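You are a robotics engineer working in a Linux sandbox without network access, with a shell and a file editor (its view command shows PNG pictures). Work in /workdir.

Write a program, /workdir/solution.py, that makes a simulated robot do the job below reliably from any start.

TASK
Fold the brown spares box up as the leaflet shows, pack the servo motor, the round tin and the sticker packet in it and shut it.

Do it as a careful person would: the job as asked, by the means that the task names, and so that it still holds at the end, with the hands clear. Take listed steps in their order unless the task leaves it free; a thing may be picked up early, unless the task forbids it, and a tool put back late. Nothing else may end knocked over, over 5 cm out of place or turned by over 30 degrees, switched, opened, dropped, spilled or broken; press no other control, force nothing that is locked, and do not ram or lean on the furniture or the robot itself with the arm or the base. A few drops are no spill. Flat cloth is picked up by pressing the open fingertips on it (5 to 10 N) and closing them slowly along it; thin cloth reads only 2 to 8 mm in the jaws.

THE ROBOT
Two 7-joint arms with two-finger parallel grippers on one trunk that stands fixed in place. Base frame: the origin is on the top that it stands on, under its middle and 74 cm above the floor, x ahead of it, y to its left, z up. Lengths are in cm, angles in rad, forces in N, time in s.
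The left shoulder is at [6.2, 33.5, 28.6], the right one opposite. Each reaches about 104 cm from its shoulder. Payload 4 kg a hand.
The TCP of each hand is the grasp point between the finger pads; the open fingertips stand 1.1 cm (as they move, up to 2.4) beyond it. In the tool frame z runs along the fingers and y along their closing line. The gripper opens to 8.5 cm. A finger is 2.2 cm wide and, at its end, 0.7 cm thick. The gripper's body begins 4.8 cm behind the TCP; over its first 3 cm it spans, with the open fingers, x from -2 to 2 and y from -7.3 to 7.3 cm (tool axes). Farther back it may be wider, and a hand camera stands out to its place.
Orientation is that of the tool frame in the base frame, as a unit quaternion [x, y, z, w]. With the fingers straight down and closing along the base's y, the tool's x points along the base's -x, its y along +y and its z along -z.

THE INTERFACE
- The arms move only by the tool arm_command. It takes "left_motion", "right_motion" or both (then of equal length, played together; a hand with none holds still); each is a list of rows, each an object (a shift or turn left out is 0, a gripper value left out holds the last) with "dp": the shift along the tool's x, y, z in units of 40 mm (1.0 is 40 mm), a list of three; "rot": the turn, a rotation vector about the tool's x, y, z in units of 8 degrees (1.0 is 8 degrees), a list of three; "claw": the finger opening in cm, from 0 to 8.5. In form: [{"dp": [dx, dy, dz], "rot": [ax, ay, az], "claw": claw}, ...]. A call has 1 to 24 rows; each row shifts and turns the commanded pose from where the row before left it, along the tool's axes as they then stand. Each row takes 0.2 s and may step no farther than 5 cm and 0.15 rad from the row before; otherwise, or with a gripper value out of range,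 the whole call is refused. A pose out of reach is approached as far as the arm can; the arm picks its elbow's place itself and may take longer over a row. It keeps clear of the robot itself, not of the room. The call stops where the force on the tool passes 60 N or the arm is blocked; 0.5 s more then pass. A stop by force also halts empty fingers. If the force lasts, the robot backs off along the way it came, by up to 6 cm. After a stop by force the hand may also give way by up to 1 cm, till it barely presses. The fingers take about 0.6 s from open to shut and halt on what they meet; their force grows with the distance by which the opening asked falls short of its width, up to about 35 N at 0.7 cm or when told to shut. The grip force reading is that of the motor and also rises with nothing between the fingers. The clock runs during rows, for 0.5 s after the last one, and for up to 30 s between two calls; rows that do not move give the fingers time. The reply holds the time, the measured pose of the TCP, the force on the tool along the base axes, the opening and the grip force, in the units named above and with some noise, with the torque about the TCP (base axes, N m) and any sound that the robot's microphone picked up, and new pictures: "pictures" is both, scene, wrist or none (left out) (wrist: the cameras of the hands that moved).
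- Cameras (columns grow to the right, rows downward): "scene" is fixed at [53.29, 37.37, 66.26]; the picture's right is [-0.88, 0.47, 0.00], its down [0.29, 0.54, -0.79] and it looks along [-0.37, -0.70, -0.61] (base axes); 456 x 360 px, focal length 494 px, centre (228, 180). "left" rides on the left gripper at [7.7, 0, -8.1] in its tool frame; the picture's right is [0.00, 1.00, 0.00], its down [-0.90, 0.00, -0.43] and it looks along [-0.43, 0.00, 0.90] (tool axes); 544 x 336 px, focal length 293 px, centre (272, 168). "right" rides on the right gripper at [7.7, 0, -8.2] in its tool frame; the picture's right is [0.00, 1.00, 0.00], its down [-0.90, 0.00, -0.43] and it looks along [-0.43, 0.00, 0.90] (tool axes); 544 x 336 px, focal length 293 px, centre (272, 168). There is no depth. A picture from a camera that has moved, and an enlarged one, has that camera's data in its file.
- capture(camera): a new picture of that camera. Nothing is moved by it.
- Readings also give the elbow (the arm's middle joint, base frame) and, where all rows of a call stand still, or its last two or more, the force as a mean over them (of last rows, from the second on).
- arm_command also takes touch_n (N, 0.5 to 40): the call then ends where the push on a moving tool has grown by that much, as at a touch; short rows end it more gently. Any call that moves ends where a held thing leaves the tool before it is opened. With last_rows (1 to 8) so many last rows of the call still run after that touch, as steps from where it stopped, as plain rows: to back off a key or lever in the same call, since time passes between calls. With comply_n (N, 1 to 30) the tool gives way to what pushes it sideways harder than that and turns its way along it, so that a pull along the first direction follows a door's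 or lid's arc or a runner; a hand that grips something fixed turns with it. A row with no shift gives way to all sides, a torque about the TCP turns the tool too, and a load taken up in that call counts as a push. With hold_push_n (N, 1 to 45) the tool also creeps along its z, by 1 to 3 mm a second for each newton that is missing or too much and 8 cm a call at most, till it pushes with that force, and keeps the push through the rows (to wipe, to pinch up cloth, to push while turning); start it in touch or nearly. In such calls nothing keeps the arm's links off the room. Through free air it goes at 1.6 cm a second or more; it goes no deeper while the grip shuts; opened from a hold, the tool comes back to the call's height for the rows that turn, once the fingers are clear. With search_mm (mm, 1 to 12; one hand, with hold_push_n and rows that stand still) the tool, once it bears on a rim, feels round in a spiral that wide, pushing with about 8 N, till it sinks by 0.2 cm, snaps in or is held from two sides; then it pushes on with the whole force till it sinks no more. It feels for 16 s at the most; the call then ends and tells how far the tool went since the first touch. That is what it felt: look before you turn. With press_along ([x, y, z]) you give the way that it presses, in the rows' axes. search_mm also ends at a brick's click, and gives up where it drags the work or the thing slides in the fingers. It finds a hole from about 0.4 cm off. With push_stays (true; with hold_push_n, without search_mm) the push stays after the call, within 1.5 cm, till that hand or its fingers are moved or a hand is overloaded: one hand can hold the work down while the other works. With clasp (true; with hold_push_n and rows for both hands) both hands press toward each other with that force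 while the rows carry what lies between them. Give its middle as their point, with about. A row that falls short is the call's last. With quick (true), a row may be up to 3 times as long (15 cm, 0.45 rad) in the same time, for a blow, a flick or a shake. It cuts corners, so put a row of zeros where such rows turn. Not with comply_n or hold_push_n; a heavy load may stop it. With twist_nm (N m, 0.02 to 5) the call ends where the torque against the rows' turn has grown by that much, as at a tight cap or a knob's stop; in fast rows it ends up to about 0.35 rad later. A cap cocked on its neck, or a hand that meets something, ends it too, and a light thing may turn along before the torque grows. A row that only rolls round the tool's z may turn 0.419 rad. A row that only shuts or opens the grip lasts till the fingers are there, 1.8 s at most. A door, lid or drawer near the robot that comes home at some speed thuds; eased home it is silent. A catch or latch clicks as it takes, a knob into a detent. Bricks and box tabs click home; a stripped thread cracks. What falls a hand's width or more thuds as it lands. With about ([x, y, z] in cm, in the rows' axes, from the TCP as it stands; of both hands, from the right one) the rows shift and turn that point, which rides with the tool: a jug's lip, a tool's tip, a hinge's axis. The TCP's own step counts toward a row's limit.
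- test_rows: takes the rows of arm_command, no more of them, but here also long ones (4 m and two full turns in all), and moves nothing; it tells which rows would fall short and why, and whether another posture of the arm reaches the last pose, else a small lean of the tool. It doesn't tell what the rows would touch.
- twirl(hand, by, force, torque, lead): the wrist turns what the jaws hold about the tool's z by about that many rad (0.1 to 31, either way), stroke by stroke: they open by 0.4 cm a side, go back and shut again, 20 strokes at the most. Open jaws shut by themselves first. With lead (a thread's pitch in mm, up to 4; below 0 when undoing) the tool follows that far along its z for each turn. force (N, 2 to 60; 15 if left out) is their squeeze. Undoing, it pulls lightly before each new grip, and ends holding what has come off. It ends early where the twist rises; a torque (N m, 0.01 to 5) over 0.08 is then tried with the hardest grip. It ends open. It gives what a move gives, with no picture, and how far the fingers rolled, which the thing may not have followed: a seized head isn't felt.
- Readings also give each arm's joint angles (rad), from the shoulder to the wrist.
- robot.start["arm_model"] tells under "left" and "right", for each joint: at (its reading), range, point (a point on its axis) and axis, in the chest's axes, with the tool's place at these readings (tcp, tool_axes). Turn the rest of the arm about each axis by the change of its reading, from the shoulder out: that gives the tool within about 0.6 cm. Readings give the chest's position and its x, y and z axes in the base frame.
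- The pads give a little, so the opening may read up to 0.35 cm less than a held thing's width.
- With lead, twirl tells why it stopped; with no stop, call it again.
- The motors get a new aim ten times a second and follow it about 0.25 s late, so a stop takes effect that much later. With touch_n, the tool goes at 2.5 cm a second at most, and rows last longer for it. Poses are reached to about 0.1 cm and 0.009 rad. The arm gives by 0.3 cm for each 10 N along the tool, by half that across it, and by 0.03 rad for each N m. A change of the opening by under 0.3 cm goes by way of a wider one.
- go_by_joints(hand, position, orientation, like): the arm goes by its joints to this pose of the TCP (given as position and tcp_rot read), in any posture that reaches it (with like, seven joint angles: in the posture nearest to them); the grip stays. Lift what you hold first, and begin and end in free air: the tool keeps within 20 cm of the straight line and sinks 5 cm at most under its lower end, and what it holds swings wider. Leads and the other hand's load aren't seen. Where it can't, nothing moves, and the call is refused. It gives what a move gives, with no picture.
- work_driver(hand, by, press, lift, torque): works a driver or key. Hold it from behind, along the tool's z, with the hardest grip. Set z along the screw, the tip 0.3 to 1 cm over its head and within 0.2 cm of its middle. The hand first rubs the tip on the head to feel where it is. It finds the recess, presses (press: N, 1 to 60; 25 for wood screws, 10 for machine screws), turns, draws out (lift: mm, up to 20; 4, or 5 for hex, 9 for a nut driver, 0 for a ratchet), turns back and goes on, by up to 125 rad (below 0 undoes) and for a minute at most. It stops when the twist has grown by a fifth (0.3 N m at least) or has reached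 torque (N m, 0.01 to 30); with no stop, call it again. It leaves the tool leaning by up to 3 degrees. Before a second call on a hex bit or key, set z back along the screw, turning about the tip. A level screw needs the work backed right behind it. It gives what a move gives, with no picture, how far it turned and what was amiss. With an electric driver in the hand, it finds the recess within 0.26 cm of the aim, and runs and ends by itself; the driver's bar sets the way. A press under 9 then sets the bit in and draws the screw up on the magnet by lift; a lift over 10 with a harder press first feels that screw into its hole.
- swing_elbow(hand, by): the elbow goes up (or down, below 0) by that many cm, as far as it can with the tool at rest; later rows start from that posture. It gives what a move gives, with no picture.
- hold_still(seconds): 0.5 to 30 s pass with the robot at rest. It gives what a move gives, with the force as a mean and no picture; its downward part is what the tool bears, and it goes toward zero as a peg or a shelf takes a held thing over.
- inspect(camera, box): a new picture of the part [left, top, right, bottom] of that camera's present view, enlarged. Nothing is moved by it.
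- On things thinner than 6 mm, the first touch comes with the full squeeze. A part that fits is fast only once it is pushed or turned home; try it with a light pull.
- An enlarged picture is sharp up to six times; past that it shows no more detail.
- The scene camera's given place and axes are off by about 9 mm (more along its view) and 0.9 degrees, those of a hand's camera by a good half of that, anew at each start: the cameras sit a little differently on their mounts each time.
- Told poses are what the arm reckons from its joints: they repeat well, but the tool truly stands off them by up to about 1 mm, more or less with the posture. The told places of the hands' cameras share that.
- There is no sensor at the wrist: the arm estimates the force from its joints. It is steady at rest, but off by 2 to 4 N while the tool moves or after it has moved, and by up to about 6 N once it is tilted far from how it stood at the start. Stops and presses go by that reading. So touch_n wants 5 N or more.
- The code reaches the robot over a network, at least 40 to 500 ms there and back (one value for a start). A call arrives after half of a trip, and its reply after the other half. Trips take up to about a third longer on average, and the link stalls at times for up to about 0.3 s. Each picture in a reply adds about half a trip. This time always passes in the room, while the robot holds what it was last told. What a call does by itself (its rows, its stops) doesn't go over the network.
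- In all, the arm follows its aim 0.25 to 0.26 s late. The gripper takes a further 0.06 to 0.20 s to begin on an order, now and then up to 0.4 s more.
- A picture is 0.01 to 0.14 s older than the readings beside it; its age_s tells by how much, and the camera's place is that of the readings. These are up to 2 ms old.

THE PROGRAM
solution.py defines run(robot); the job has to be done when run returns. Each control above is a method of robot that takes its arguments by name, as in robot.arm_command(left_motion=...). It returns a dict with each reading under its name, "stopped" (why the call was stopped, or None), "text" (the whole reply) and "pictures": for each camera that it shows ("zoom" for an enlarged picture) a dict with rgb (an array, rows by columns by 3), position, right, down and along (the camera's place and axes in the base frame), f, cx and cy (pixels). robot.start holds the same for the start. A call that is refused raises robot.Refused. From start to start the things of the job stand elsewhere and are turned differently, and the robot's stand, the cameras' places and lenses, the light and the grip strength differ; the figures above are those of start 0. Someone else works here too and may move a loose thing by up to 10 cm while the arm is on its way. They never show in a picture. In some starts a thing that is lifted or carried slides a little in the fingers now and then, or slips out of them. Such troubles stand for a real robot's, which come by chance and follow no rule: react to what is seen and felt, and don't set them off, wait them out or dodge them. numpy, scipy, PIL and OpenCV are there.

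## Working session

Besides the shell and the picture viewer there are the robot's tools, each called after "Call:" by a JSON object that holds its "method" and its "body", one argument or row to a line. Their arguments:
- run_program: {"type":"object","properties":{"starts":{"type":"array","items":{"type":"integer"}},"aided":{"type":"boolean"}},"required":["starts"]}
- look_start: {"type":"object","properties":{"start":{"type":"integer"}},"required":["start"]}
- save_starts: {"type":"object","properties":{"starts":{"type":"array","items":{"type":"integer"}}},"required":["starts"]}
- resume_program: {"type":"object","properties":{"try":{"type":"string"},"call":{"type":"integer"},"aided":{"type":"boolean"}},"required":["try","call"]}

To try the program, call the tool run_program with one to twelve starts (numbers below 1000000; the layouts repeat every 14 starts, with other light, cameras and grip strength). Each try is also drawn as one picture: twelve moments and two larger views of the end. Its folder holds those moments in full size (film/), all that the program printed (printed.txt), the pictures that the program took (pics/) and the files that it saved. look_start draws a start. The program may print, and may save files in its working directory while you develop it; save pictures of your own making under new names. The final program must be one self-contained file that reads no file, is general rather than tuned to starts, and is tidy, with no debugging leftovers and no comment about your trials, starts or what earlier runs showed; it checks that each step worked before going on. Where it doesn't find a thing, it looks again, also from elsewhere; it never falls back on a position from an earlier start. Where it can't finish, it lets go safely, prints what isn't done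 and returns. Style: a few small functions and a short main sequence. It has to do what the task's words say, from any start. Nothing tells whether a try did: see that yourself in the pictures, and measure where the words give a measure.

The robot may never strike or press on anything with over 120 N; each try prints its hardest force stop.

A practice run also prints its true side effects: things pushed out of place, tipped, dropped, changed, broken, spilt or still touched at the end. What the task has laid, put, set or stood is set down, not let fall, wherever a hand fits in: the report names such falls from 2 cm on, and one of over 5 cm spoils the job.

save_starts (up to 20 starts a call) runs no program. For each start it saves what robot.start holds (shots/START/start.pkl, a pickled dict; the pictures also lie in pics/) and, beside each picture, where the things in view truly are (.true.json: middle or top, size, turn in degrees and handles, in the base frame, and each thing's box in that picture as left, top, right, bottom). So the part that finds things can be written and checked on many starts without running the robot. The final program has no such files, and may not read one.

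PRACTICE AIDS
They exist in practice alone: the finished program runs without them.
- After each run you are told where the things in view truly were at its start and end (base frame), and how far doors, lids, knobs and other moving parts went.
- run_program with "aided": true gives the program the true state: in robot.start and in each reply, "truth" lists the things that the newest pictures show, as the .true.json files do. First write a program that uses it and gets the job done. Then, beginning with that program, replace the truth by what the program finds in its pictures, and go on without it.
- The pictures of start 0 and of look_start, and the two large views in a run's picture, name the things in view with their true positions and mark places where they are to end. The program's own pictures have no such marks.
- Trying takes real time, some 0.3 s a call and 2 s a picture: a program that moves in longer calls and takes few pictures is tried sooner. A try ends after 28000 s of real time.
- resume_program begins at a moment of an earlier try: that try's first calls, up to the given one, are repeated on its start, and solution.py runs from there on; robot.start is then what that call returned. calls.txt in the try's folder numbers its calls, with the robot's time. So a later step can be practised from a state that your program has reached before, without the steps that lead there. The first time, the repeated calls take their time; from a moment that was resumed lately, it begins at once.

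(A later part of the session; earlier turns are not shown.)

View /workdir/pics/m.png

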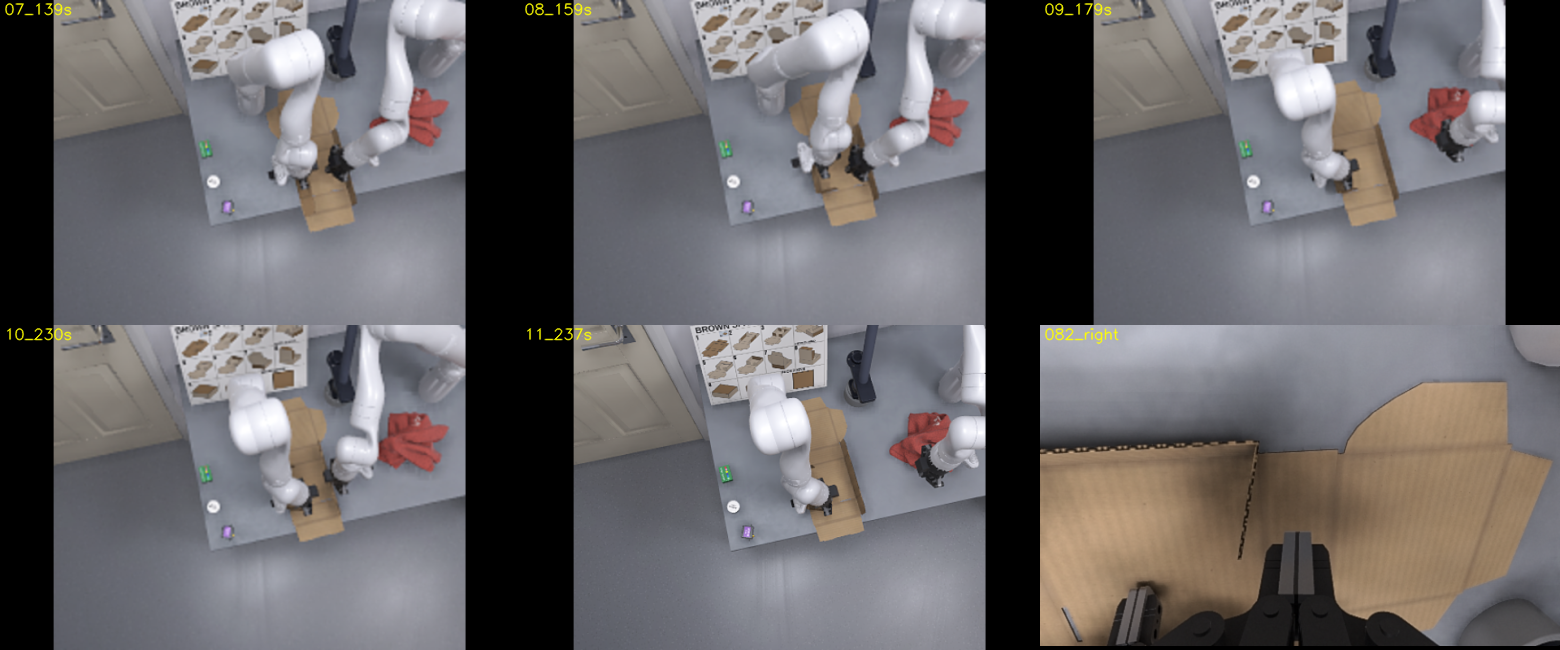

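```bash
cd /workdir; ls; ls dev runs; cat dev/lib.py; cat dev/st.py; cat dev/e8.py; cat dev/mk.sh dev/last.sh
```

```text
__pycache__
dev
pics
runs
shots
solution.py
start0
dev:
e1.py
e2.py
e3.py
e4.py
e5.py
e6.py
e7.py
e8.py
kin.py
last.sh
lib.py
lib0.py
mk.sh
mont.py
ortho.py
st.py

runs:
002_start9
003_start9
004_start3
005_start3
006_start1
007_start1
008_start1
009_start1
010_start1
import numpy as np, cv2, pickle, json, time
from scipy.spatial.transform import Rotation as Rot
np.set_printoptions(precision=2, suppress=True, linewidth=160)
_log=open('log.txt','w')
def print(*a):
    _log.write(' '.join(str(x) for x in a)+'\n'); _log.flush()
def A(*v): return np.array(v, float)
UP=A(0,0,1)
def unit(v): v=np.array(v,float); return v/np.linalg.norm(v)
def rotv(ax,deg): return Rot.from_rotvec(unit(ax)*np.radians(deg)).as_matrix()
def cs(deg): return np.cos(np.radians(deg)), np.sin(np.radians(deg))
def hand_axes(cam, lean=0, toward=0):
    """Fingers down, camera side at azimuth cam; wrist then leant by lean degrees toward azimuth toward."""
    c,s=cs(toward)
    return rotv((-s,c,0),lean)@rotv(UP,cam)@np.diag([1.,-1,-1])
def reach(o):
    s=-0.11+o/11.4
    return 2.36+5.7*(np.sqrt(1-s*s)-np.sqrt(1-0.11**2))
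def tcp(p,R,o,at=(0,0,0)):
    """waypoint putting the tool point `at` (measured from the middle of the fingertips) on p"""
    return (np.array(p,float)-R@(A(*at)+A(0,0,reach(o))),R,o)
class Rig:
    def __init__(s, robot):
        s.robot=robot; s.last=dict(robot.start); s.n=0; s.cmd={}; s.verbose=True
        if 'left_position' not in s.last: s.call('hold_still',seconds=0.5)
        s.sync('left'); s.sync('right')
    def call(s, name, **kw):
        r=getattr(s.robot,name)(**kw); s.last.update(r); s.n+=1; return r
    def pose(s,h):
        return np.array(s.last[h+'_position'],float), Rot.from_quat(s.last[h+'_tcp_rot']).as_matrix()
    def sync(s,h): s.cmd[h]=s.pose(h)
    def force(s,h): return np.array(s.last[h+'_ft_force'])
    def rows(s,h,path,step,turn):
        p,R=s.cmd[h]; rows=[]; poses=[]
        for w in path:
            q,Q=np.array(w[0],float),w[1]
            rv=Rot.from_matrix(R.T@Q).as_rotvec()
            n=max(1,int(np.ceil(max(np.linalg.norm(q-p)/step,np.linalg.norm(rv)/turn))))
            d=(q-p)/n
            for i in range(n):
                row={'dp':(R.T@d/4).tolist(),'rot':(np.degrees(rv/n)/8).tolist()}
                if len(w)>2 and w[2] is not None: row['claw']=float(w[2])
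                rows.append(row); R=R@Rot.from_rotvec(rv/n).as_matrix(); p=p+d; poses.append((p,R))
            p,R=q,Q
        return rows,poses
    def go(s,h,path,step=3.5,turn=0.14,free=False,**kw):
        rows,poses=s.rows(h,path,step,turn)
        for i in range(0,len(rows),24):
            p0=s.cmd[h][0]
            r=s.call('arm_command',**{h+'_motion':rows[i:i+24]},**kw)
            s.cmd[h]=poses[min(i+24,len(rows))-1]
            if r['stopped']:
                if 'as much as was asked' not in r['stopped']: print('   stopped:',r['stopped'])
                m=s.pose(h)[0]
                if 'held thing left' in r['stopped']:
                    s.sync(h); k=int(r['stopped'].split('row ')[1].split()[0])
                    rest=[(p,R,row.get('claw')) for (p,R),row in zip(poses,rows)][i+k-1:]
                    return s.go(h,rest,step*1.2,min(turn*1.05,0.149),free,**kw)
                if 'touch_n' in kw:
                    d=unit(s.cmd[h][0]-p0); s.cmd[h]=(p0+d*((m-p0)@d),s.cmd[h][1])
                else: s.sync(h)
                break
        s.report(h,path[-1])
        if free: s.sync(h)
        return r
    def report(s,h,w):
        p,R=s.pose(h)
        if s.verbose: print(f"[{s.n}] t={s.last['time_s']:.0f} {h[0].upper()} {p} err {p-np.array(w[0])} {np.degrees(Rot.from_matrix(R.T@w[1]).magnitude()):.1f}d F {s.force(h)} o {s.last[h+'_opening']} q {np.array(s.last[h+'_joint angles']).round(1)}")
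        extra=[l for l in s.last['text'].split('\n') if not l.startswith(('time_s','left_','right_','chest','left joints','right joints','stopped in row'))]
        if extra: print('   TEXT',extra)
    def snap(s,cam,name=None,box=None):
        r=s.call('capture',camera=cam) if box is None else s.call('inspect',camera=cam,box=[int(b) for b in box])
        pic=r['pictures'][cam if box is None else 'zoom']
        if name:
            cv2.imwrite(name+'.png',pic['rgb'][:,:,::-1])
            pickle.dump((pic,r.get('truth')),open(name+'.pkl','wb'))
        return pic
def truth(r):
    return {x['name'].replace('brown spares box ',''):x for x in (r.get('truth') or [])}
class Box:
    def __init__(s,c,az):
        s.c=A(c[0],c[1],0); s.R=rotv(UP,az); s.az=az
    def p(s,*v): return s.c+s.R@np.array(v,float).ravel()
    def d(s,*v): return s.R@np.array(v,float).ravel()
    def w(s,way): return (s.p(way[0]),s.R@way[1])+tuple(way[2:])
    def ws(s,ways): return [s.w(x) for x in ways]
    def local(s,p): return s.R.T@(np.array(p)-s.c)
SHORT={'right side':'S+','left side':'S-','right front ear':'FE+','left front ear':'FE-','right back ear':'BE+','left back ear':'BE-','front wall':'FW','wall top':'WT','inner wall':'IW','back wall':'BW','lid':'LID','right lid wing':'W+','left lid wing':'W-','lid flap':'FLAP'}
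def state(g,label='',cams=('scene',),name=None):
    T={}
    for c in cams:
        g.snap(c,(name+'_'+c) if name else None); T.update(truth(g.last))
    b=T.get('brown spares box')
    print('   STATE',label,(b['centre'],b['yaw'],b['tilt']) if b else None,' '.join(f"{SHORT[k]}={T[k]['now']:.0f}" for k in SHORT if k in T and abs(T[k]['now'])>0.9))
    return T
def true_box(T):
    """pose from all flat pivots, for better than the rounded yaw"""
    loc={'right side':(0,8.09),'left side':(0,-8.09),'front wall':(7.46,0),'back wall':(-7.46,0)}
    b=T['brown spares box']; c=np.array(b['centre'][:2]); az=b['yaw']-90
    ns=[k for k in loc if k in T]
    if len(ns)>=3:
        P=np.array([T[k]['pivot'][:2] for k in ns]+[c]); Q=np.array([loc[k] for k in ns]+[(0,0)])
        a,q=P-P.mean(0),Q-Q.mean(0)
        az2=np.degrees(np.arctan2((q[:,0]*a[:,1]-q[:,1]*a[:,0]).sum(),(q*a).sum()))
        az=(az+az+((az2-az+180)%360-180))/2
        c=P.mean(0)-rotv(UP,az)[:2,:2]@Q.mean(0)
    return Box(c,az)
SIGN={'left':1,'right':-1}
OTHER={'left':'right','right':'left'}
OUT={'left':90,'right':-90}
def cam_az(g,h):
    R=g.cmd[h][1]; z=R[:,2]
    x=Rot.align_vectors([[0,0,-1]],[z])[0].apply(R[:,0])
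    a=np.degrees(np.arctan2(x[1],x[0])); d=g.cmd[h][0]-A(6,33*SIGN[h],0)
    mid=np.degrees(np.arctan2(d[1],d[0])-SIGN[h]*g.last[h+'_joint angles'][6])
    return (a-mid+180)%360-180+mid
def roll_to(g,h,cam):
    a=cam_az(g,h); p,R=g.cmd[h]
    n=int(np.ceil(abs(cam-a)/22))
    if n>1:
        g.go(h,[(p,R@rotv(UP,-(cam-a)*(i+1)/n)) for i in range(n)],turn=0.41,free=True)
def travel(g,h,w,z=16):
    p,R=g.cmd[h]
    g.go(h,[(A(p[0],p[1],max(p[2],z)),R),(A(w[0][0],w[0][1],max(z,w[0][2])),w[1],w[2]),w])
def touch(g,h,depth=2.0,n=6,d=-UP):
    p,R=g.cmd[h]
    r=g.go(h,[(p+d*depth,R)],step=0.25,touch_n=n)
    return bool(r['stopped'])
def press(g,h,n,stay=True,rows=5):
    p,R=g.cmd[h]
    g.go(h,[(p,R)]*rows,hold_push_n=n,push_stays=stay,press_along=(R.T@-UP).tolist())
    g.sync(h)
def rise(g,h,z=16,o=None):
    p,R=g.cmd[h]; g.go(h,[(A(p[0],p[1],z),R,o)],free=True)
def hold(g,h,B,u,v,cam=None,lean=20,toward=None,o=0,n=16):
    cam=OUT[h] if cam is None else cam; toward=cam if toward is None else toward
    R=hand_axes(cam,lean,toward); side=np.sign(-R[2,0])*1.1
    travel(g,h,B.w(tcp((u,v,1.3),R,o,(side,0,0))))
    touch(g,h); press(g,h,n)
def drag(g,h,B,G,at=(-10,8.2)):
    R=hand_axes(0)
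    travel(g,h,B.w(tcp((*at,1.0),R,7.5)),z=5)
    touch(g,h); press(g,h,9,False,3)
    p,R=g.cmd[h]
    d=G.p(*at,0)-B.p(*at,0)
    g.go(h,[(p+1.12*d,rotv(UP,1.05*(G.az-B.az))@R)],step=1.5,turn=0.05,hold_push_n=9); g.sync(h)
    rise(g,h,5)
def peel(g,h,B,hinge,out,length,cam,top=62):
    """hinge: (u,v) point on the crease; out: azimuth from the crease to the free edge"""
    o=A(*cs(out),0); H=A(*hinge,0.1); R=hand_axes(cam)
    E=R.T@-o*A(1.1,0.7,0)
    travel(g,h,B.w(tcp(H+o*(length+0.9)+UP*0.9,R,0,E)))
    t=touch(g,h,2.0,5)
    p=g.pose(h)[0]; z0=p[2]-2.36 if t else 0
    g.cmd[h][0][2]=p[2]
    touch(g,h,2.0,6,B.d(-o))
    p,R=g.pose(h)
    L=(B.local(p+R@E)-H)@o
    print('table',z0,'length',L)
    path=[]
    for a in np.linspace(0,top,9):
        c,sn=cs(a); pre=np.interp(a,[0,60],[0.55,0.3])
        path.append((p+B.d(o*((length-pre)*c-length)+UP*(length-pre*0.5)*sn),R,0))
    g.go(h,path,step=0.8)
    return z0,L
def fold_side(g,h,B,wait=20):
    s=SIGN[h]; cam=OUT[h]; E=(-1.1,0,0)
    z0,L=peel(g,h,B,(0,s*8.09),s*90,5.3,cam)
    state(g,'peeled',(h,))
    hv=8.09+L-5.3
    def at(v,z,lean): return B.w(tcp((0,s*(hv+v),z0+z),hand_axes(cam,lean,cam),0,E))
    g.go(h,[at(5.8,4.7,10),at(5.8,1.7,32)],step=1.5)
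    state(g,'free',(h,))
    path=[at(3.0,1.9,32),at(1.5,2.9,25),at(0.1,3.8,15)]+[at(4.3*c+0.1*sn,0.1+4.3*sn-0.1*c,8) for c,sn in map(cs,(105,120,130,138))]
    g.go(h,path,step=0.8)
    g.call('hold_still',seconds=wait)
    state(g,'held',(h,))
    g.go(h,[path[4],path[2],at(3.0,4.5,10),at(3,8,0)],step=1.5)
    state(g,'free',(h,))
def fold_ear(g,h,B,e,wait=5,end=150):
    s=SIGN[h]; cam=OUT[h]; path=[]
    for a in np.linspace(-28,end,10):
        c,sn=cs(a); p=A(e*(7.21+4.6*c),s*(8.45-4.6*sn),2.6)
        lean=np.interp(B.p(p)[0],[22,32],[17,0]) if h=='right' else 0
        path.append(B.w(tcp(p,hand_axes(cam,lean,0),0)))
    travel(g,h,path[0],z=10)
    g.go(h,path[1:],step=1.2)
    g.call('hold_still',seconds=wait)
    state(g,'held',(h,))
    g.go(h,path[-2:3:-1],step=2); rise(g,h,10)
    state(g,'free',(h,))
def park(g,h,z=22):
    rise(g,h,12); travel(g,h,(A(37,-16+SIGN[h]*22,z),hand_axes(OUT[h]),0),12); g.sync(h)
LIKE={'left':[0.9,0.6,0,1.4,0,1.1,-1.0],'right':[0.3,0.4,0,1.8,0,0.9,-0.5]}
def jump(g,h,p,R,like):
    g.call('go_by_joints',hand=h,position=[float(x) for x in p],orientation=Rot.from_matrix(R).as_quat().tolist(),like=like)
    g.sync(h); g.report(h,(p,R))
def run(robot):
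    g=Rig(robot)
    B=true_box(truth(robot.start)); G=Box((35,-16),0)
    g.verbose=False
    jump(g,'left',A(35,-5,25),hand_axes(0),LIKE['left'])
    jump(g,'right',A(40,-45,25),hand_axes(-90),LIKE['right'])
    for i in range(4):
        if np.linalg.norm(B.c-G.c)<1 and abs(B.az-G.az)<2.5: break
        drag(g,'left',B,G)
        B=true_box(state(g,'dragged',('left','scene')))
    travel(g,'left',(A(35,5,20),hand_axes(0),0)); roll_to(g,'left',90)
    hold(g,'right',B,0,-4.5)
    g.verbose=True
    fold_side(g,'left',B)
    g.verbose=False
    park(g,'right')
    hold(g,'left',B,0,4)
    g.verbose=True
    fold_side(g,'right',B,30)
    fold_ear(g,'right',B,1,1)
    fold_ear(g,'right',B,-1,10)
    g.verbose=False
    park(g,'left')
    hold(g,'right',B,0,-4)
    g.verbose=True
    fold_ear(g,'left',B,1,5)
    fold_ear(g,'left',B,-1,25)
    park(g,'left')
    state(g,'',('scene','left'),'b')
#!/bin/bash
cd /workdir; cat "$@" > solution.py; python3 -m py_compile solution.py
#!/bin/bash
cd /workdir/runs; d=$(ls -d [0-9]* | tail -1); echo $d; cut -c1-${1:-105} $d/log.txt
```

```bash
cd /workdir; ls start0/pics runs/010* runs/010*/* | head -80; cat runs/010*/calls.txt | sed -n 55,90p
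```

```text
runs/010_start1/b_left.pkl
runs/010_start1/b_left.png
runs/010_start1/b_scene.pkl
runs/010_start1/b_scene.png
runs/010_start1/calls.txt
runs/010_start1/film.png
runs/010_start1/log.txt
runs/010_start1/printed.txt
runs/010_start1/solution.py

runs/010_start1:
b_left.pkl
b_left.png
b_scene.pkl
b_scene.png
calls.txt
film
film.png
log.txt
pics
printed.txt
solution.py

runs/010_start1/film:
00_0s.png
01_18s.png
02_32s.png
03_42s.png
04_54s.png
05_81s.png
06_99s.png
07_139s.png
08_159s.png
09_179s.png
10_230s.png
11_237s.png

runs/010_start1/pics:
000_left.json
000_left.png
000_right.json
000_right.png
000_scene.json
000_scene.png
011_left.json
011_left.png
012_scene.json
012_scene.png
020_left.json
020_left.png
021_scene.json
021_scene.png
034_left.json
034_left.png
036_left.json
036_left.png
041_left.json
041_left.png
043_left.json
043_left.png
056_right.json
056_right.png
058_right.json
058_right.png
063_right.json
063_right.png
065_right.json
065_right.png
070_right.json
070_right.png
073_right.json
073_right.png
079_right.json
079_right.png
082_right.json
082_right.png
093_left.json
093_left.png
096_left.json
096_left.png
55 149.3 s capture
56 151.0 s arm_command
57 152.1 s arm_command
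58 152.2 s capture
59 154.9 s arm_command
60 159.2 s arm_command
61 169.8 s hold_still
62 170.0 s capture
63 171.7 s arm_command
64 172.7 s arm_command
65 172.9 s capture
66 174.2 s arm_command
67 176.5 s arm_command
68 179.0 s arm_command
69 180.8 s arm_command
70 182.5 s arm_command
71 184.9 s arm_command
72 189.1 s arm_command
73 194.8 s hold_still
74 194.9 s capture
75 196.6 s arm_command
76 197.7 s arm_command
77 197.8 s capture
78 200.5 s arm_command
79 204.8 s arm_command
80 230.5 s hold_still
81 230.6 s capture
82 232.3 s arm_command
83 233.4 s arm_command
84 233.5 s capture
85 234.5 s arm_command
86 236.9 s arm_command
87 237.1 s capture
88 237.3 s capture
```

View /workdir/runs/010_start1/film.png

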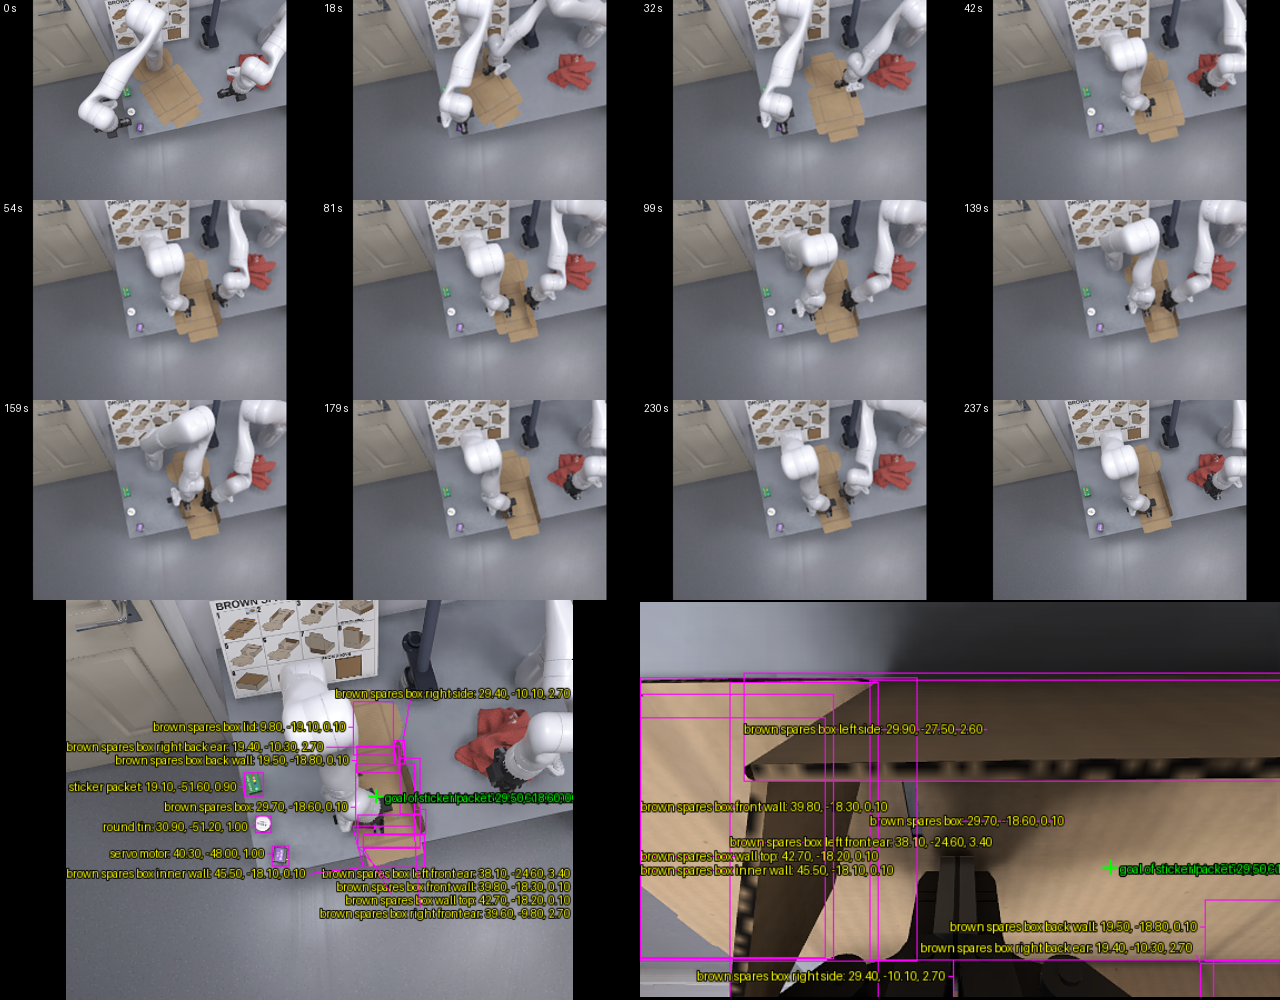

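View /workdir/start0/pics/000_scene.png

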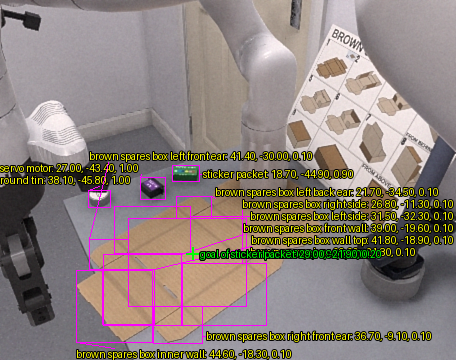

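```bash
cd /workdir; dev/last.sh 150; cat dev/kin.py; cat dev/ortho.py; ls pics
```

```text
010_start1
   STATE dragged ([36.2, -14.8, 0.1], 97.0, 0) 
   stopped: stopped in row 1 (left hand): the held thing left the tool; the commanded pose is now the measured one
   STATE dragged ([35.2, -16.1, 0.1], 91.0, 0) 
[23] t=48 L [34.96 -0.64  3.38] err [-0.01  0.05  0.02] 0.3d F [-0.5 -0.5 -1. ] o 0.0 q [ 1.4  0.9  0.9  1.9 -0.9  0.9 -1.6]
[24] t=50 L [34.91 -0.72  2.4 ] err [-0.06 -0.03  1.04] 0.3d F [-0.1  0.1  0.1] o 0.0 q [ 1.4  0.9  0.9  1.9 -0.9  0.9 -1.6]
[25] t=52 L [34.99 -1.59  2.42] err [-0.01  1.1   0.02] 0.4d F [ 0.3  0.4 -1. ] o 0.0 q [ 1.4  0.9  0.9  1.9 -0.9  0.9 -1.6]
table 0.040000000000000036 length 5.301261741724902
[26] t=54 L [35.02 -4.42  7.13] err [-0.01  0.12  0.16] 0.1d F [-1.9  5.1  4.7] o 0.0 q [ 1.5  0.9  1.   1.7 -0.8  1.  -1.8]
   STATE peeled ([35.2, -16.1, 0.1], 91.0, 0) S+=63
[28] t=56 L [35.02 -0.02  3.16] err [ 0.06 -0.01  0.  ] 0.3d F [-2.1 -1.5  0.2] o 0.0 q [ 1.   0.8  0.6  2.3 -1.8  0.9 -0.5]
   STATE free ([35.2, -16.1, 0.1], 91.0, 0) S+=28
[30] t=60 L [35.05 -9.69  5.29] err [-0.04  0.01  0.01] 0.1d F [-0.2  0.9  0.7] o 0.0 q [ 1.4  0.8  0.8  1.7 -0.9  0.9 -1.7]
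   STATE held ([35.2, -16.1, 0.1], 91.0, 0) S+=137
[33] t=84 L [35.02 -3.85 10.4 ] err [0.01 0.04 0.  ] 0.2d F [ 0.  -0.3 -1.2] o 0.0 q [ 1.5  0.8  0.9  1.7 -0.7  1.  -1.9]
   STATE free ([35.2, -16.1, 0.1], 91.0, 0) S+=82
[40] t=96 R [ 35.27 -31.47   3.28] err [-0.12 -0.   -0.08] 0.2d F [0.8 0.1 1.4] o 0.0 q [ 0.2  0.5  0.2  2.4 -0.4  0.3 -1.2]
[41] t=98 R [ 35.33 -31.45   2.38] err [-0.06  0.02  1.02] 0.2d F [1.4 0.9 0.4] o 0.0 q [ 0.2  0.6  0.2  2.4 -0.4  0.2 -1.2]
[42] t=99 R [ 35.35 -30.64   2.41] err [-0.01 -1.17  0.03] 0.5d F [ 2.2  0.3 -1.3] o 0.0 q [ 0.2  0.6  0.2  2.4 -0.4  0.2 -1.2]
table 0.020000000000000018 length 5.3710099558915925
[43] t=102 R [ 35.32 -27.86   7.09] err [ 0.01 -0.17  0.13] 0.2d F [ 1.5 -4.6  3.9] o 0.0 q [ 0.4  0.4  0.3  2.3 -0.3  0.4 -1.4]
   STATE peeled ([35.2, -16.1, 0.1], 90.0, 0) S+=82 S-=62
[45] t=104 R [ 35.41 -32.24   3.13] err [ 0.01 -0.02 -0.01] 0.3d F [1.8 0.2 0.3] o 0.0 q [-0.6  0.7 -0.2  2.2 -0.7  0.6 -0.4]
   STATE free ([35.2, -16.2, 0.1], 90.0, 0) S+=82 S-=28
[47] t=108 R [ 35.24 -22.58   5.34] err [-0.03 -0.05  0.08] 0.1d F [ 0.6 -2.8 -0.5] o 0.0 q [ 0.3  0.5  0.1  2.3 -0.6  0.4 -1.2]
   STATE held ([35.3, -16.2, 0.1], 91.0, 0) S+=82 S-=138
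[50] t=141 R [ 35.29 -28.44  10.46] err [-0.06 -0.1   0.08] 0.3d F [ 0.8  0.  -1.7] o 0.0 q [ 0.5  0.3  0.4  2.3 -0.2  0.6 -1.4]
   STATE free ([35.3, -16.2, 0.1], 91.0, 0) S+=82 S-=82
[52] t=143 R [ 46.61 -26.56   4.96] err [ 0.02 -0.02  0.  ] 0.4d F [0.7 0.3 0.7] o 0.0 q [ 0.4  0.6  0.3  2.  -0.3  0.6 -1.4]
[53] t=148 R [ 38.43 -22.18   4.95] err [-0.06  0.01 -0.01] 0.3d F [ 1.5  1.7 -0.5] o 0.0 q [ 0.5  0.6  0.3  2.2 -0.4  0.5 -1.5]
   STATE held ([33.7, -15.0, 0.1], 90.0, 0) S+=81 S-=67 FE-=166
[56] t=151 R [ 45.28 -20.87   4.95] err [-0.06 -0.06 -0.01] 0.4d F [0.4 1.8 0.6] o 0.0 q [ 0.5  0.6  0.3  2.  -0.4  0.6 -1.5]
[57] t=152 R [ 45.31 -20.83  10.02] err [-0.03 -0.02  0.02] 0.2d F [ 1.6  0.4 -1.4] o 0.0 q [ 0.6  0.5  0.4  1.9 -0.3  0.7 -1.6]
   STATE free ([33.7, -15.0, 0.1], 90.0, 0) S+=81 S-=67 FE-=92
[59] t=155 R [ 24.53 -26.75   4.84] err [-0.08  0.08 -0.05] 0.1d F [0.9 0.1 1.2] o 0.0 q [ 0.5  0.5  0.3  2.4 -0.4  0.5 -1.4]
[60] t=159 R [ 32.01 -22.28   5.01] err [-0.03 -0.01  0.05] 0.2d F [ 0.   1.3 -0.2] o 0.0 q [ 0.6  0.5  0.3  2.4 -0.4  0.3 -1.5]
   STATE held ([33.8, -15.1, 0.1], 90.0, 0) S+=81 S-=63 FE-=91 BE-=172
[63] t=172 R [ 25.69 -20.98   4.97] err [0.06 0.1  0.06] 0.5d F [2.7 1.7 2.8] o 0.0 q [ 0.6  0.5  0.3  2.4 -0.4  0.5 -1.5]
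[64] t=173 R [ 25.62 -21.06   9.99] err [-0.01  0.02 -0.01] 0.2d F [ 1.8 -0.3 -0.6] o 0.0 q [ 0.7  0.3  0.4  2.3 -0.3  0.7 -1.7]
   STATE free ([33.8, -15.1, 0.1], 90.0, 0) S+=81 S-=66 FE-=91 BE-=103
[71] t=185 L [46.92 -5.3   6.49] err [0.61 0.02 1.53] 0.9d F [ 0.1  5.2 25.4] o 0.0 q [ 1.2  1.   0.8  1.4 -0.8  1.1 -1.8]
[72] t=189 L [38.33 -9.8   4.95] err [ 0.01  0.09 -0.01] 0.2d F [0.6 1.  0.4] o 0.0 q [ 1.4  1.   0.8  1.5 -0.8  1.  -1.9]
   STATE held ([29.0, -19.0, 0.1], 97.0, 0) S+=118 S-=72 FE+=2 FE-=64 BE-=102
[75] t=197 L [ 45.22 -11.07   4.94] err [ 0.01  0.   -0.02] 0.1d F [-0.4 -0.8 -0.5] o 0.0 q [ 1.2  1.   0.8  1.3 -0.8  1.1 -1.9]
[76] t=198 L [ 45.24 -11.    10.04] err [0.03 0.07 0.04] 0.2d F [-0.3 -0.8 -0.6] o 0.0 q [ 1.2  1.   0.8  1.3 -0.7  1.2 -2. ]
   STATE free ([29.7, -18.6, 0.1], 92.0, 0) S+=82 S-=72 FE-=69 BE-=102
[78] t=200 L [23.79 -5.62  4.9 ] err [ 0.02  0.   -0.06] 0.3d F [-0.4 -0.4 -1.4] o 0.0 q [ 1.7  0.8  0.8  1.9 -0.8  0.8 -2. ]
[79] t=205 L [31.86 -9.98  4.94] err [-0.01 -0.01 -0.02] 0.2d F [-0.8 -0.5 -1. ] o 0.0 q [ 1.5  0.9  0.8  1.7 -0.8  1.  -2. ]
   STATE held ([29.7, -18.6, 0.1], 92.0, 0) S+=108 S-=72 FE+=-1 FE-=69 BE+=-1 BE-=102
[82] t=232 L [ 24.96 -11.34   4.97] err [-0.06  0.01  0.01] 0.2d F [0.4 1.4 0.1] o 0.0 q [ 1.7  0.9  0.8  1.7 -0.8  0.9 -2.1]
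[83] t=233 L [ 25.   -11.39  10.  ] err [-0.02 -0.04  0.  ] 0.1d F [-0.1 -1.  -0.8] o 0.0 q [ 1.7  0.8  0.9  1.7 -0.7  1.  -2.1]
   STATE free ([29.7, -18.6, 0.1], 92.0, 0) S+=83 S-=72 FE+=-1 FE-=69 BE+=-1 BE-=102
[85] t=234 L [ 25.03 -11.35  12.05] err [0.03 0.04 0.05] 0.1d F [-0.5  0.1 -1. ] o 0.0 q [ 1.7  0.8  0.9  1.7 -0.7  1.1 -2.2]
[86] t=237 L [37.08  5.98 21.94] err [ 0.08 -0.02 -0.06] 0.4d F [ 0.1 -1.6 -0.9] o 0.0 q [ 1.4  0.5  1.1  1.8 -0.5  1.2 -1.8]
   STATE  ([29.7, -18.6, 0.1], 92.0, 0) S+=82 S-=72 FE+=-1 FE-=69 BE+=-1 BE-=102
import sys; sys.path.insert(0,'/workdir/dev')
from lib import *
from builtins import print
D=pickle.load(open('/workdir/shots/0/start.pkl','rb')); CH=A(0,0,28.58)
M={h:{k:np.array(v,float) for k,v in D['arm_model'][h].items()} for h in('left','right')}
def fk(h,q):
    m=M[h]; R=np.eye(3); t=CH.copy(); pts=[];axs=[]
    for i in range(7):
        p=R@m['point'][i]+t; a=R@unit(m['axis'][i]); pts.append(p);axs.append(a)
        Q=Rot.from_rotvec(a*(q[i]-m['at'][i])).as_matrix(); R=Q@R; t=Q@(t-p)+p
    U,_,V=np.linalg.svd(R@m['tool_axes'].T)
    return R@m['tcp']+t,U@V,np.array(pts),np.array(axs)
def ik(h,p,R,q0,it=60):
    q=np.array(q0,float); lim=M[h]['range']
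    for k in range(it):
        x,Q,pts,axs=fk(h,q)
        e=np.r_[(p-x)/30,Rot.from_matrix(R@Q.T).as_rotvec()]
        J=np.vstack([np.cross(axs,x-pts).T/30,axs.T])
        Ji=J.T@np.linalg.inv(J@J.T+1e-4*np.eye(6))
        g=np.zeros(7); g[2]=-q[2]*0.3
        mid=lim.mean(1); half=(lim[:,1]-lim[:,0])/2; u=(q-mid)/half; g-=np.sign(u)*np.maximum(abs(u)-0.85,0)*3
        dq=Ji@e+(np.eye(7)-Ji@J)@g*(k<it-10)
        q=np.clip(q+dq/max(1,np.abs(dq).max()/0.3),lim[:,0],lim[:,1])
    x,Q,pts,axs=fk(h,q)
    return q,np.linalg.norm(p-x)+10*Rot.from_matrix(R@Q.T).magnitude(),pts
def solve(h,p,R):
    best=None
    for j7 in (-2.2,0,2.2):
        q0=M[h]['at'].copy(); q0[6]=j7; q0[2]=q0[4]=0; q0[0]=0.9 if h=='left' else 0.5; q0[3]=1.5
        q,e,pts=ik(h,p,R,q0)
        s=e*10+abs(q[2])+abs(q[6])*0.1
        if best is None or s<best[0]: best=(s,q,e,pts)
    return best[1:]
def spheres(p,R,o):
    r=reach(o); S=[]
    for sg in(-1,1):
        S+=[(0,sg*(o/2+0.35),r-0.6,0.9),(0,sg*(o/2+0.5),r-2.2,1.2),(0,sg*(o/2+1.0),r-4,1.5),(0,sg*(3.0+o*0.28),-3.7,1.9),(0,sg*(4.6+o*0.08),-6.2,2.0),(6,sg*3,-13.6,2.2)]
    S+=[(0,0,-7.5,3.7),(0,0,-11,3.8),(0,0,-15,3.8),(0,0,-19,3.8),(0,0,-23,3.8),(0,0,-27,4.2),(0,0,-31,5),(-3.6,0,-8.7,2.1),(7.8,0,-8.8,2.1),(5.5,0,-13.6,2.4)]
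    S=np.array(S); return S[:,:3]@R.T+p,S[:,3]
def arm_spheres(pts):
    C=[];r=[]
    for a,b,ra in((pts[1],pts[3],4.8),(pts[3],pts[5],4.2),(pts[1]*A(1,1,0),pts[1],4.7)):
        for t in np.linspace(0,1,9): C.append(a+(b-a)*t); r.append(ra)
    return np.array(C),np.array(r)
def clear(a,b): return (np.linalg.norm(a[0][:,None]-b[0][None],axis=2)-a[1][:,None]-b[1][None]).min()
def body(h,w):
    q,e,pts=solve(h,w[0],w[1]); s=spheres(*w); a=arm_spheres(pts)
    return q,e,(np.vstack([s[0],a[0]]),np.r_[s[1],a[1]])
POLE=(np.array([(0,0,z) for z in range(0,90,3)],float),np.array([6 if z<13 else 2.5 for z in range(0,90,3)],float))
def check(h,path,other=None,label=''):
    ob=None
    if other is not None:
        oh='left' if h=='right' else 'right'; q,e,ob=body(oh,other); print(label,'holder',oh,q.round(1),f'e={e:.2f}')
    for w in path:
        q,e,b=body(h,w)
        print(label,'  ',h,w[0].round(1),q.round(1),f'e={e:.2f}',f'other {clear(b,ob):.1f}' if ob else '',f'pole {clear(b,POLE):.1f}')
if __name__=='__main__':
    print(fk('left',[1.265,0.845,0.143,1.553,-0.157,0.756,2.084])[:2])
    print(solve('left',A(25.9,-15.9,2.56),hand_axes(180))[:2])
    print(solve('right',A(33,-16,2.56),hand_axes(180))[:2])
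    for h in('left','right'):
        for cam in (0,90,180,270): print(h,cam,solve(h,A(33,-16,2.56),hand_axes(cam))[:2])
import pickle,cv2,numpy as np,sys
def proj(pic,P):
    d=P-pic['position']; z=d@pic['along']
    return np.stack([pic['cx']+pic['f']*(d@pic['right'])/z, pic['cy']+pic['f']*(d@pic['down'])/z],-1)
def ortho(pic,c,yaw,ur,vr,s,z=0.2):
    a=np.radians(yaw-90); U=np.array([np.cos(a),np.sin(a),0]);V=np.array([-np.sin(a),np.cos(a),0])
    us=np.arange(ur[0],ur[1],1/s); vs=np.arange(vr[1],vr[0],-1/s)
    P=np.array([c[0],c[1],z])+us[None,:,None]*U+vs[:,None,None]*V
    m=(proj(pic,P)-0.5).astype(np.float32)
    return cv2.remap(pic['rgb'],m[...,0],m[...,1],cv2.INTER_CUBIC)
if __name__=='__main__':
    s=30;ur=(-34,22);vr=(-15,15)
    out=None
    for n in ['top1','top1_z0','top1_z2','top1_z1']:
        pic,t=pickle.load(open(f'runs/003_start9/{n}.pkl','rb'))
        o=ortho(pic,(31.4,-10.7),108,ur,vr,s)
        if out is None: out=o
        else:
            m=cv2.erode((o.sum(2)>0).astype(np.uint8),np.ones((15,15)))>0; out[m]=o[m]
    out=np.ascontiguousarray(out[:,:,::-1])
    for u in range(ur[0],ur[1],2):
        x=int((u-ur[0])*s); cv2.line(out,(x,0),(x,12),(0,255,255),1); cv2.putText(out,str(u),(x-8,26),0,0.4,(0,255,255))
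    for v in range(-14,15,2):
        y=int((vr[1]-v)*s); cv2.line(out,(0,y),(12,y),(0,255,255),1); cv2.putText(out,str(v),(14,y+4),0,0.4,(0,255,255))
    cv2.imwrite('pics/m.png',out)
all_scene.png
leaf.png
m.png
```

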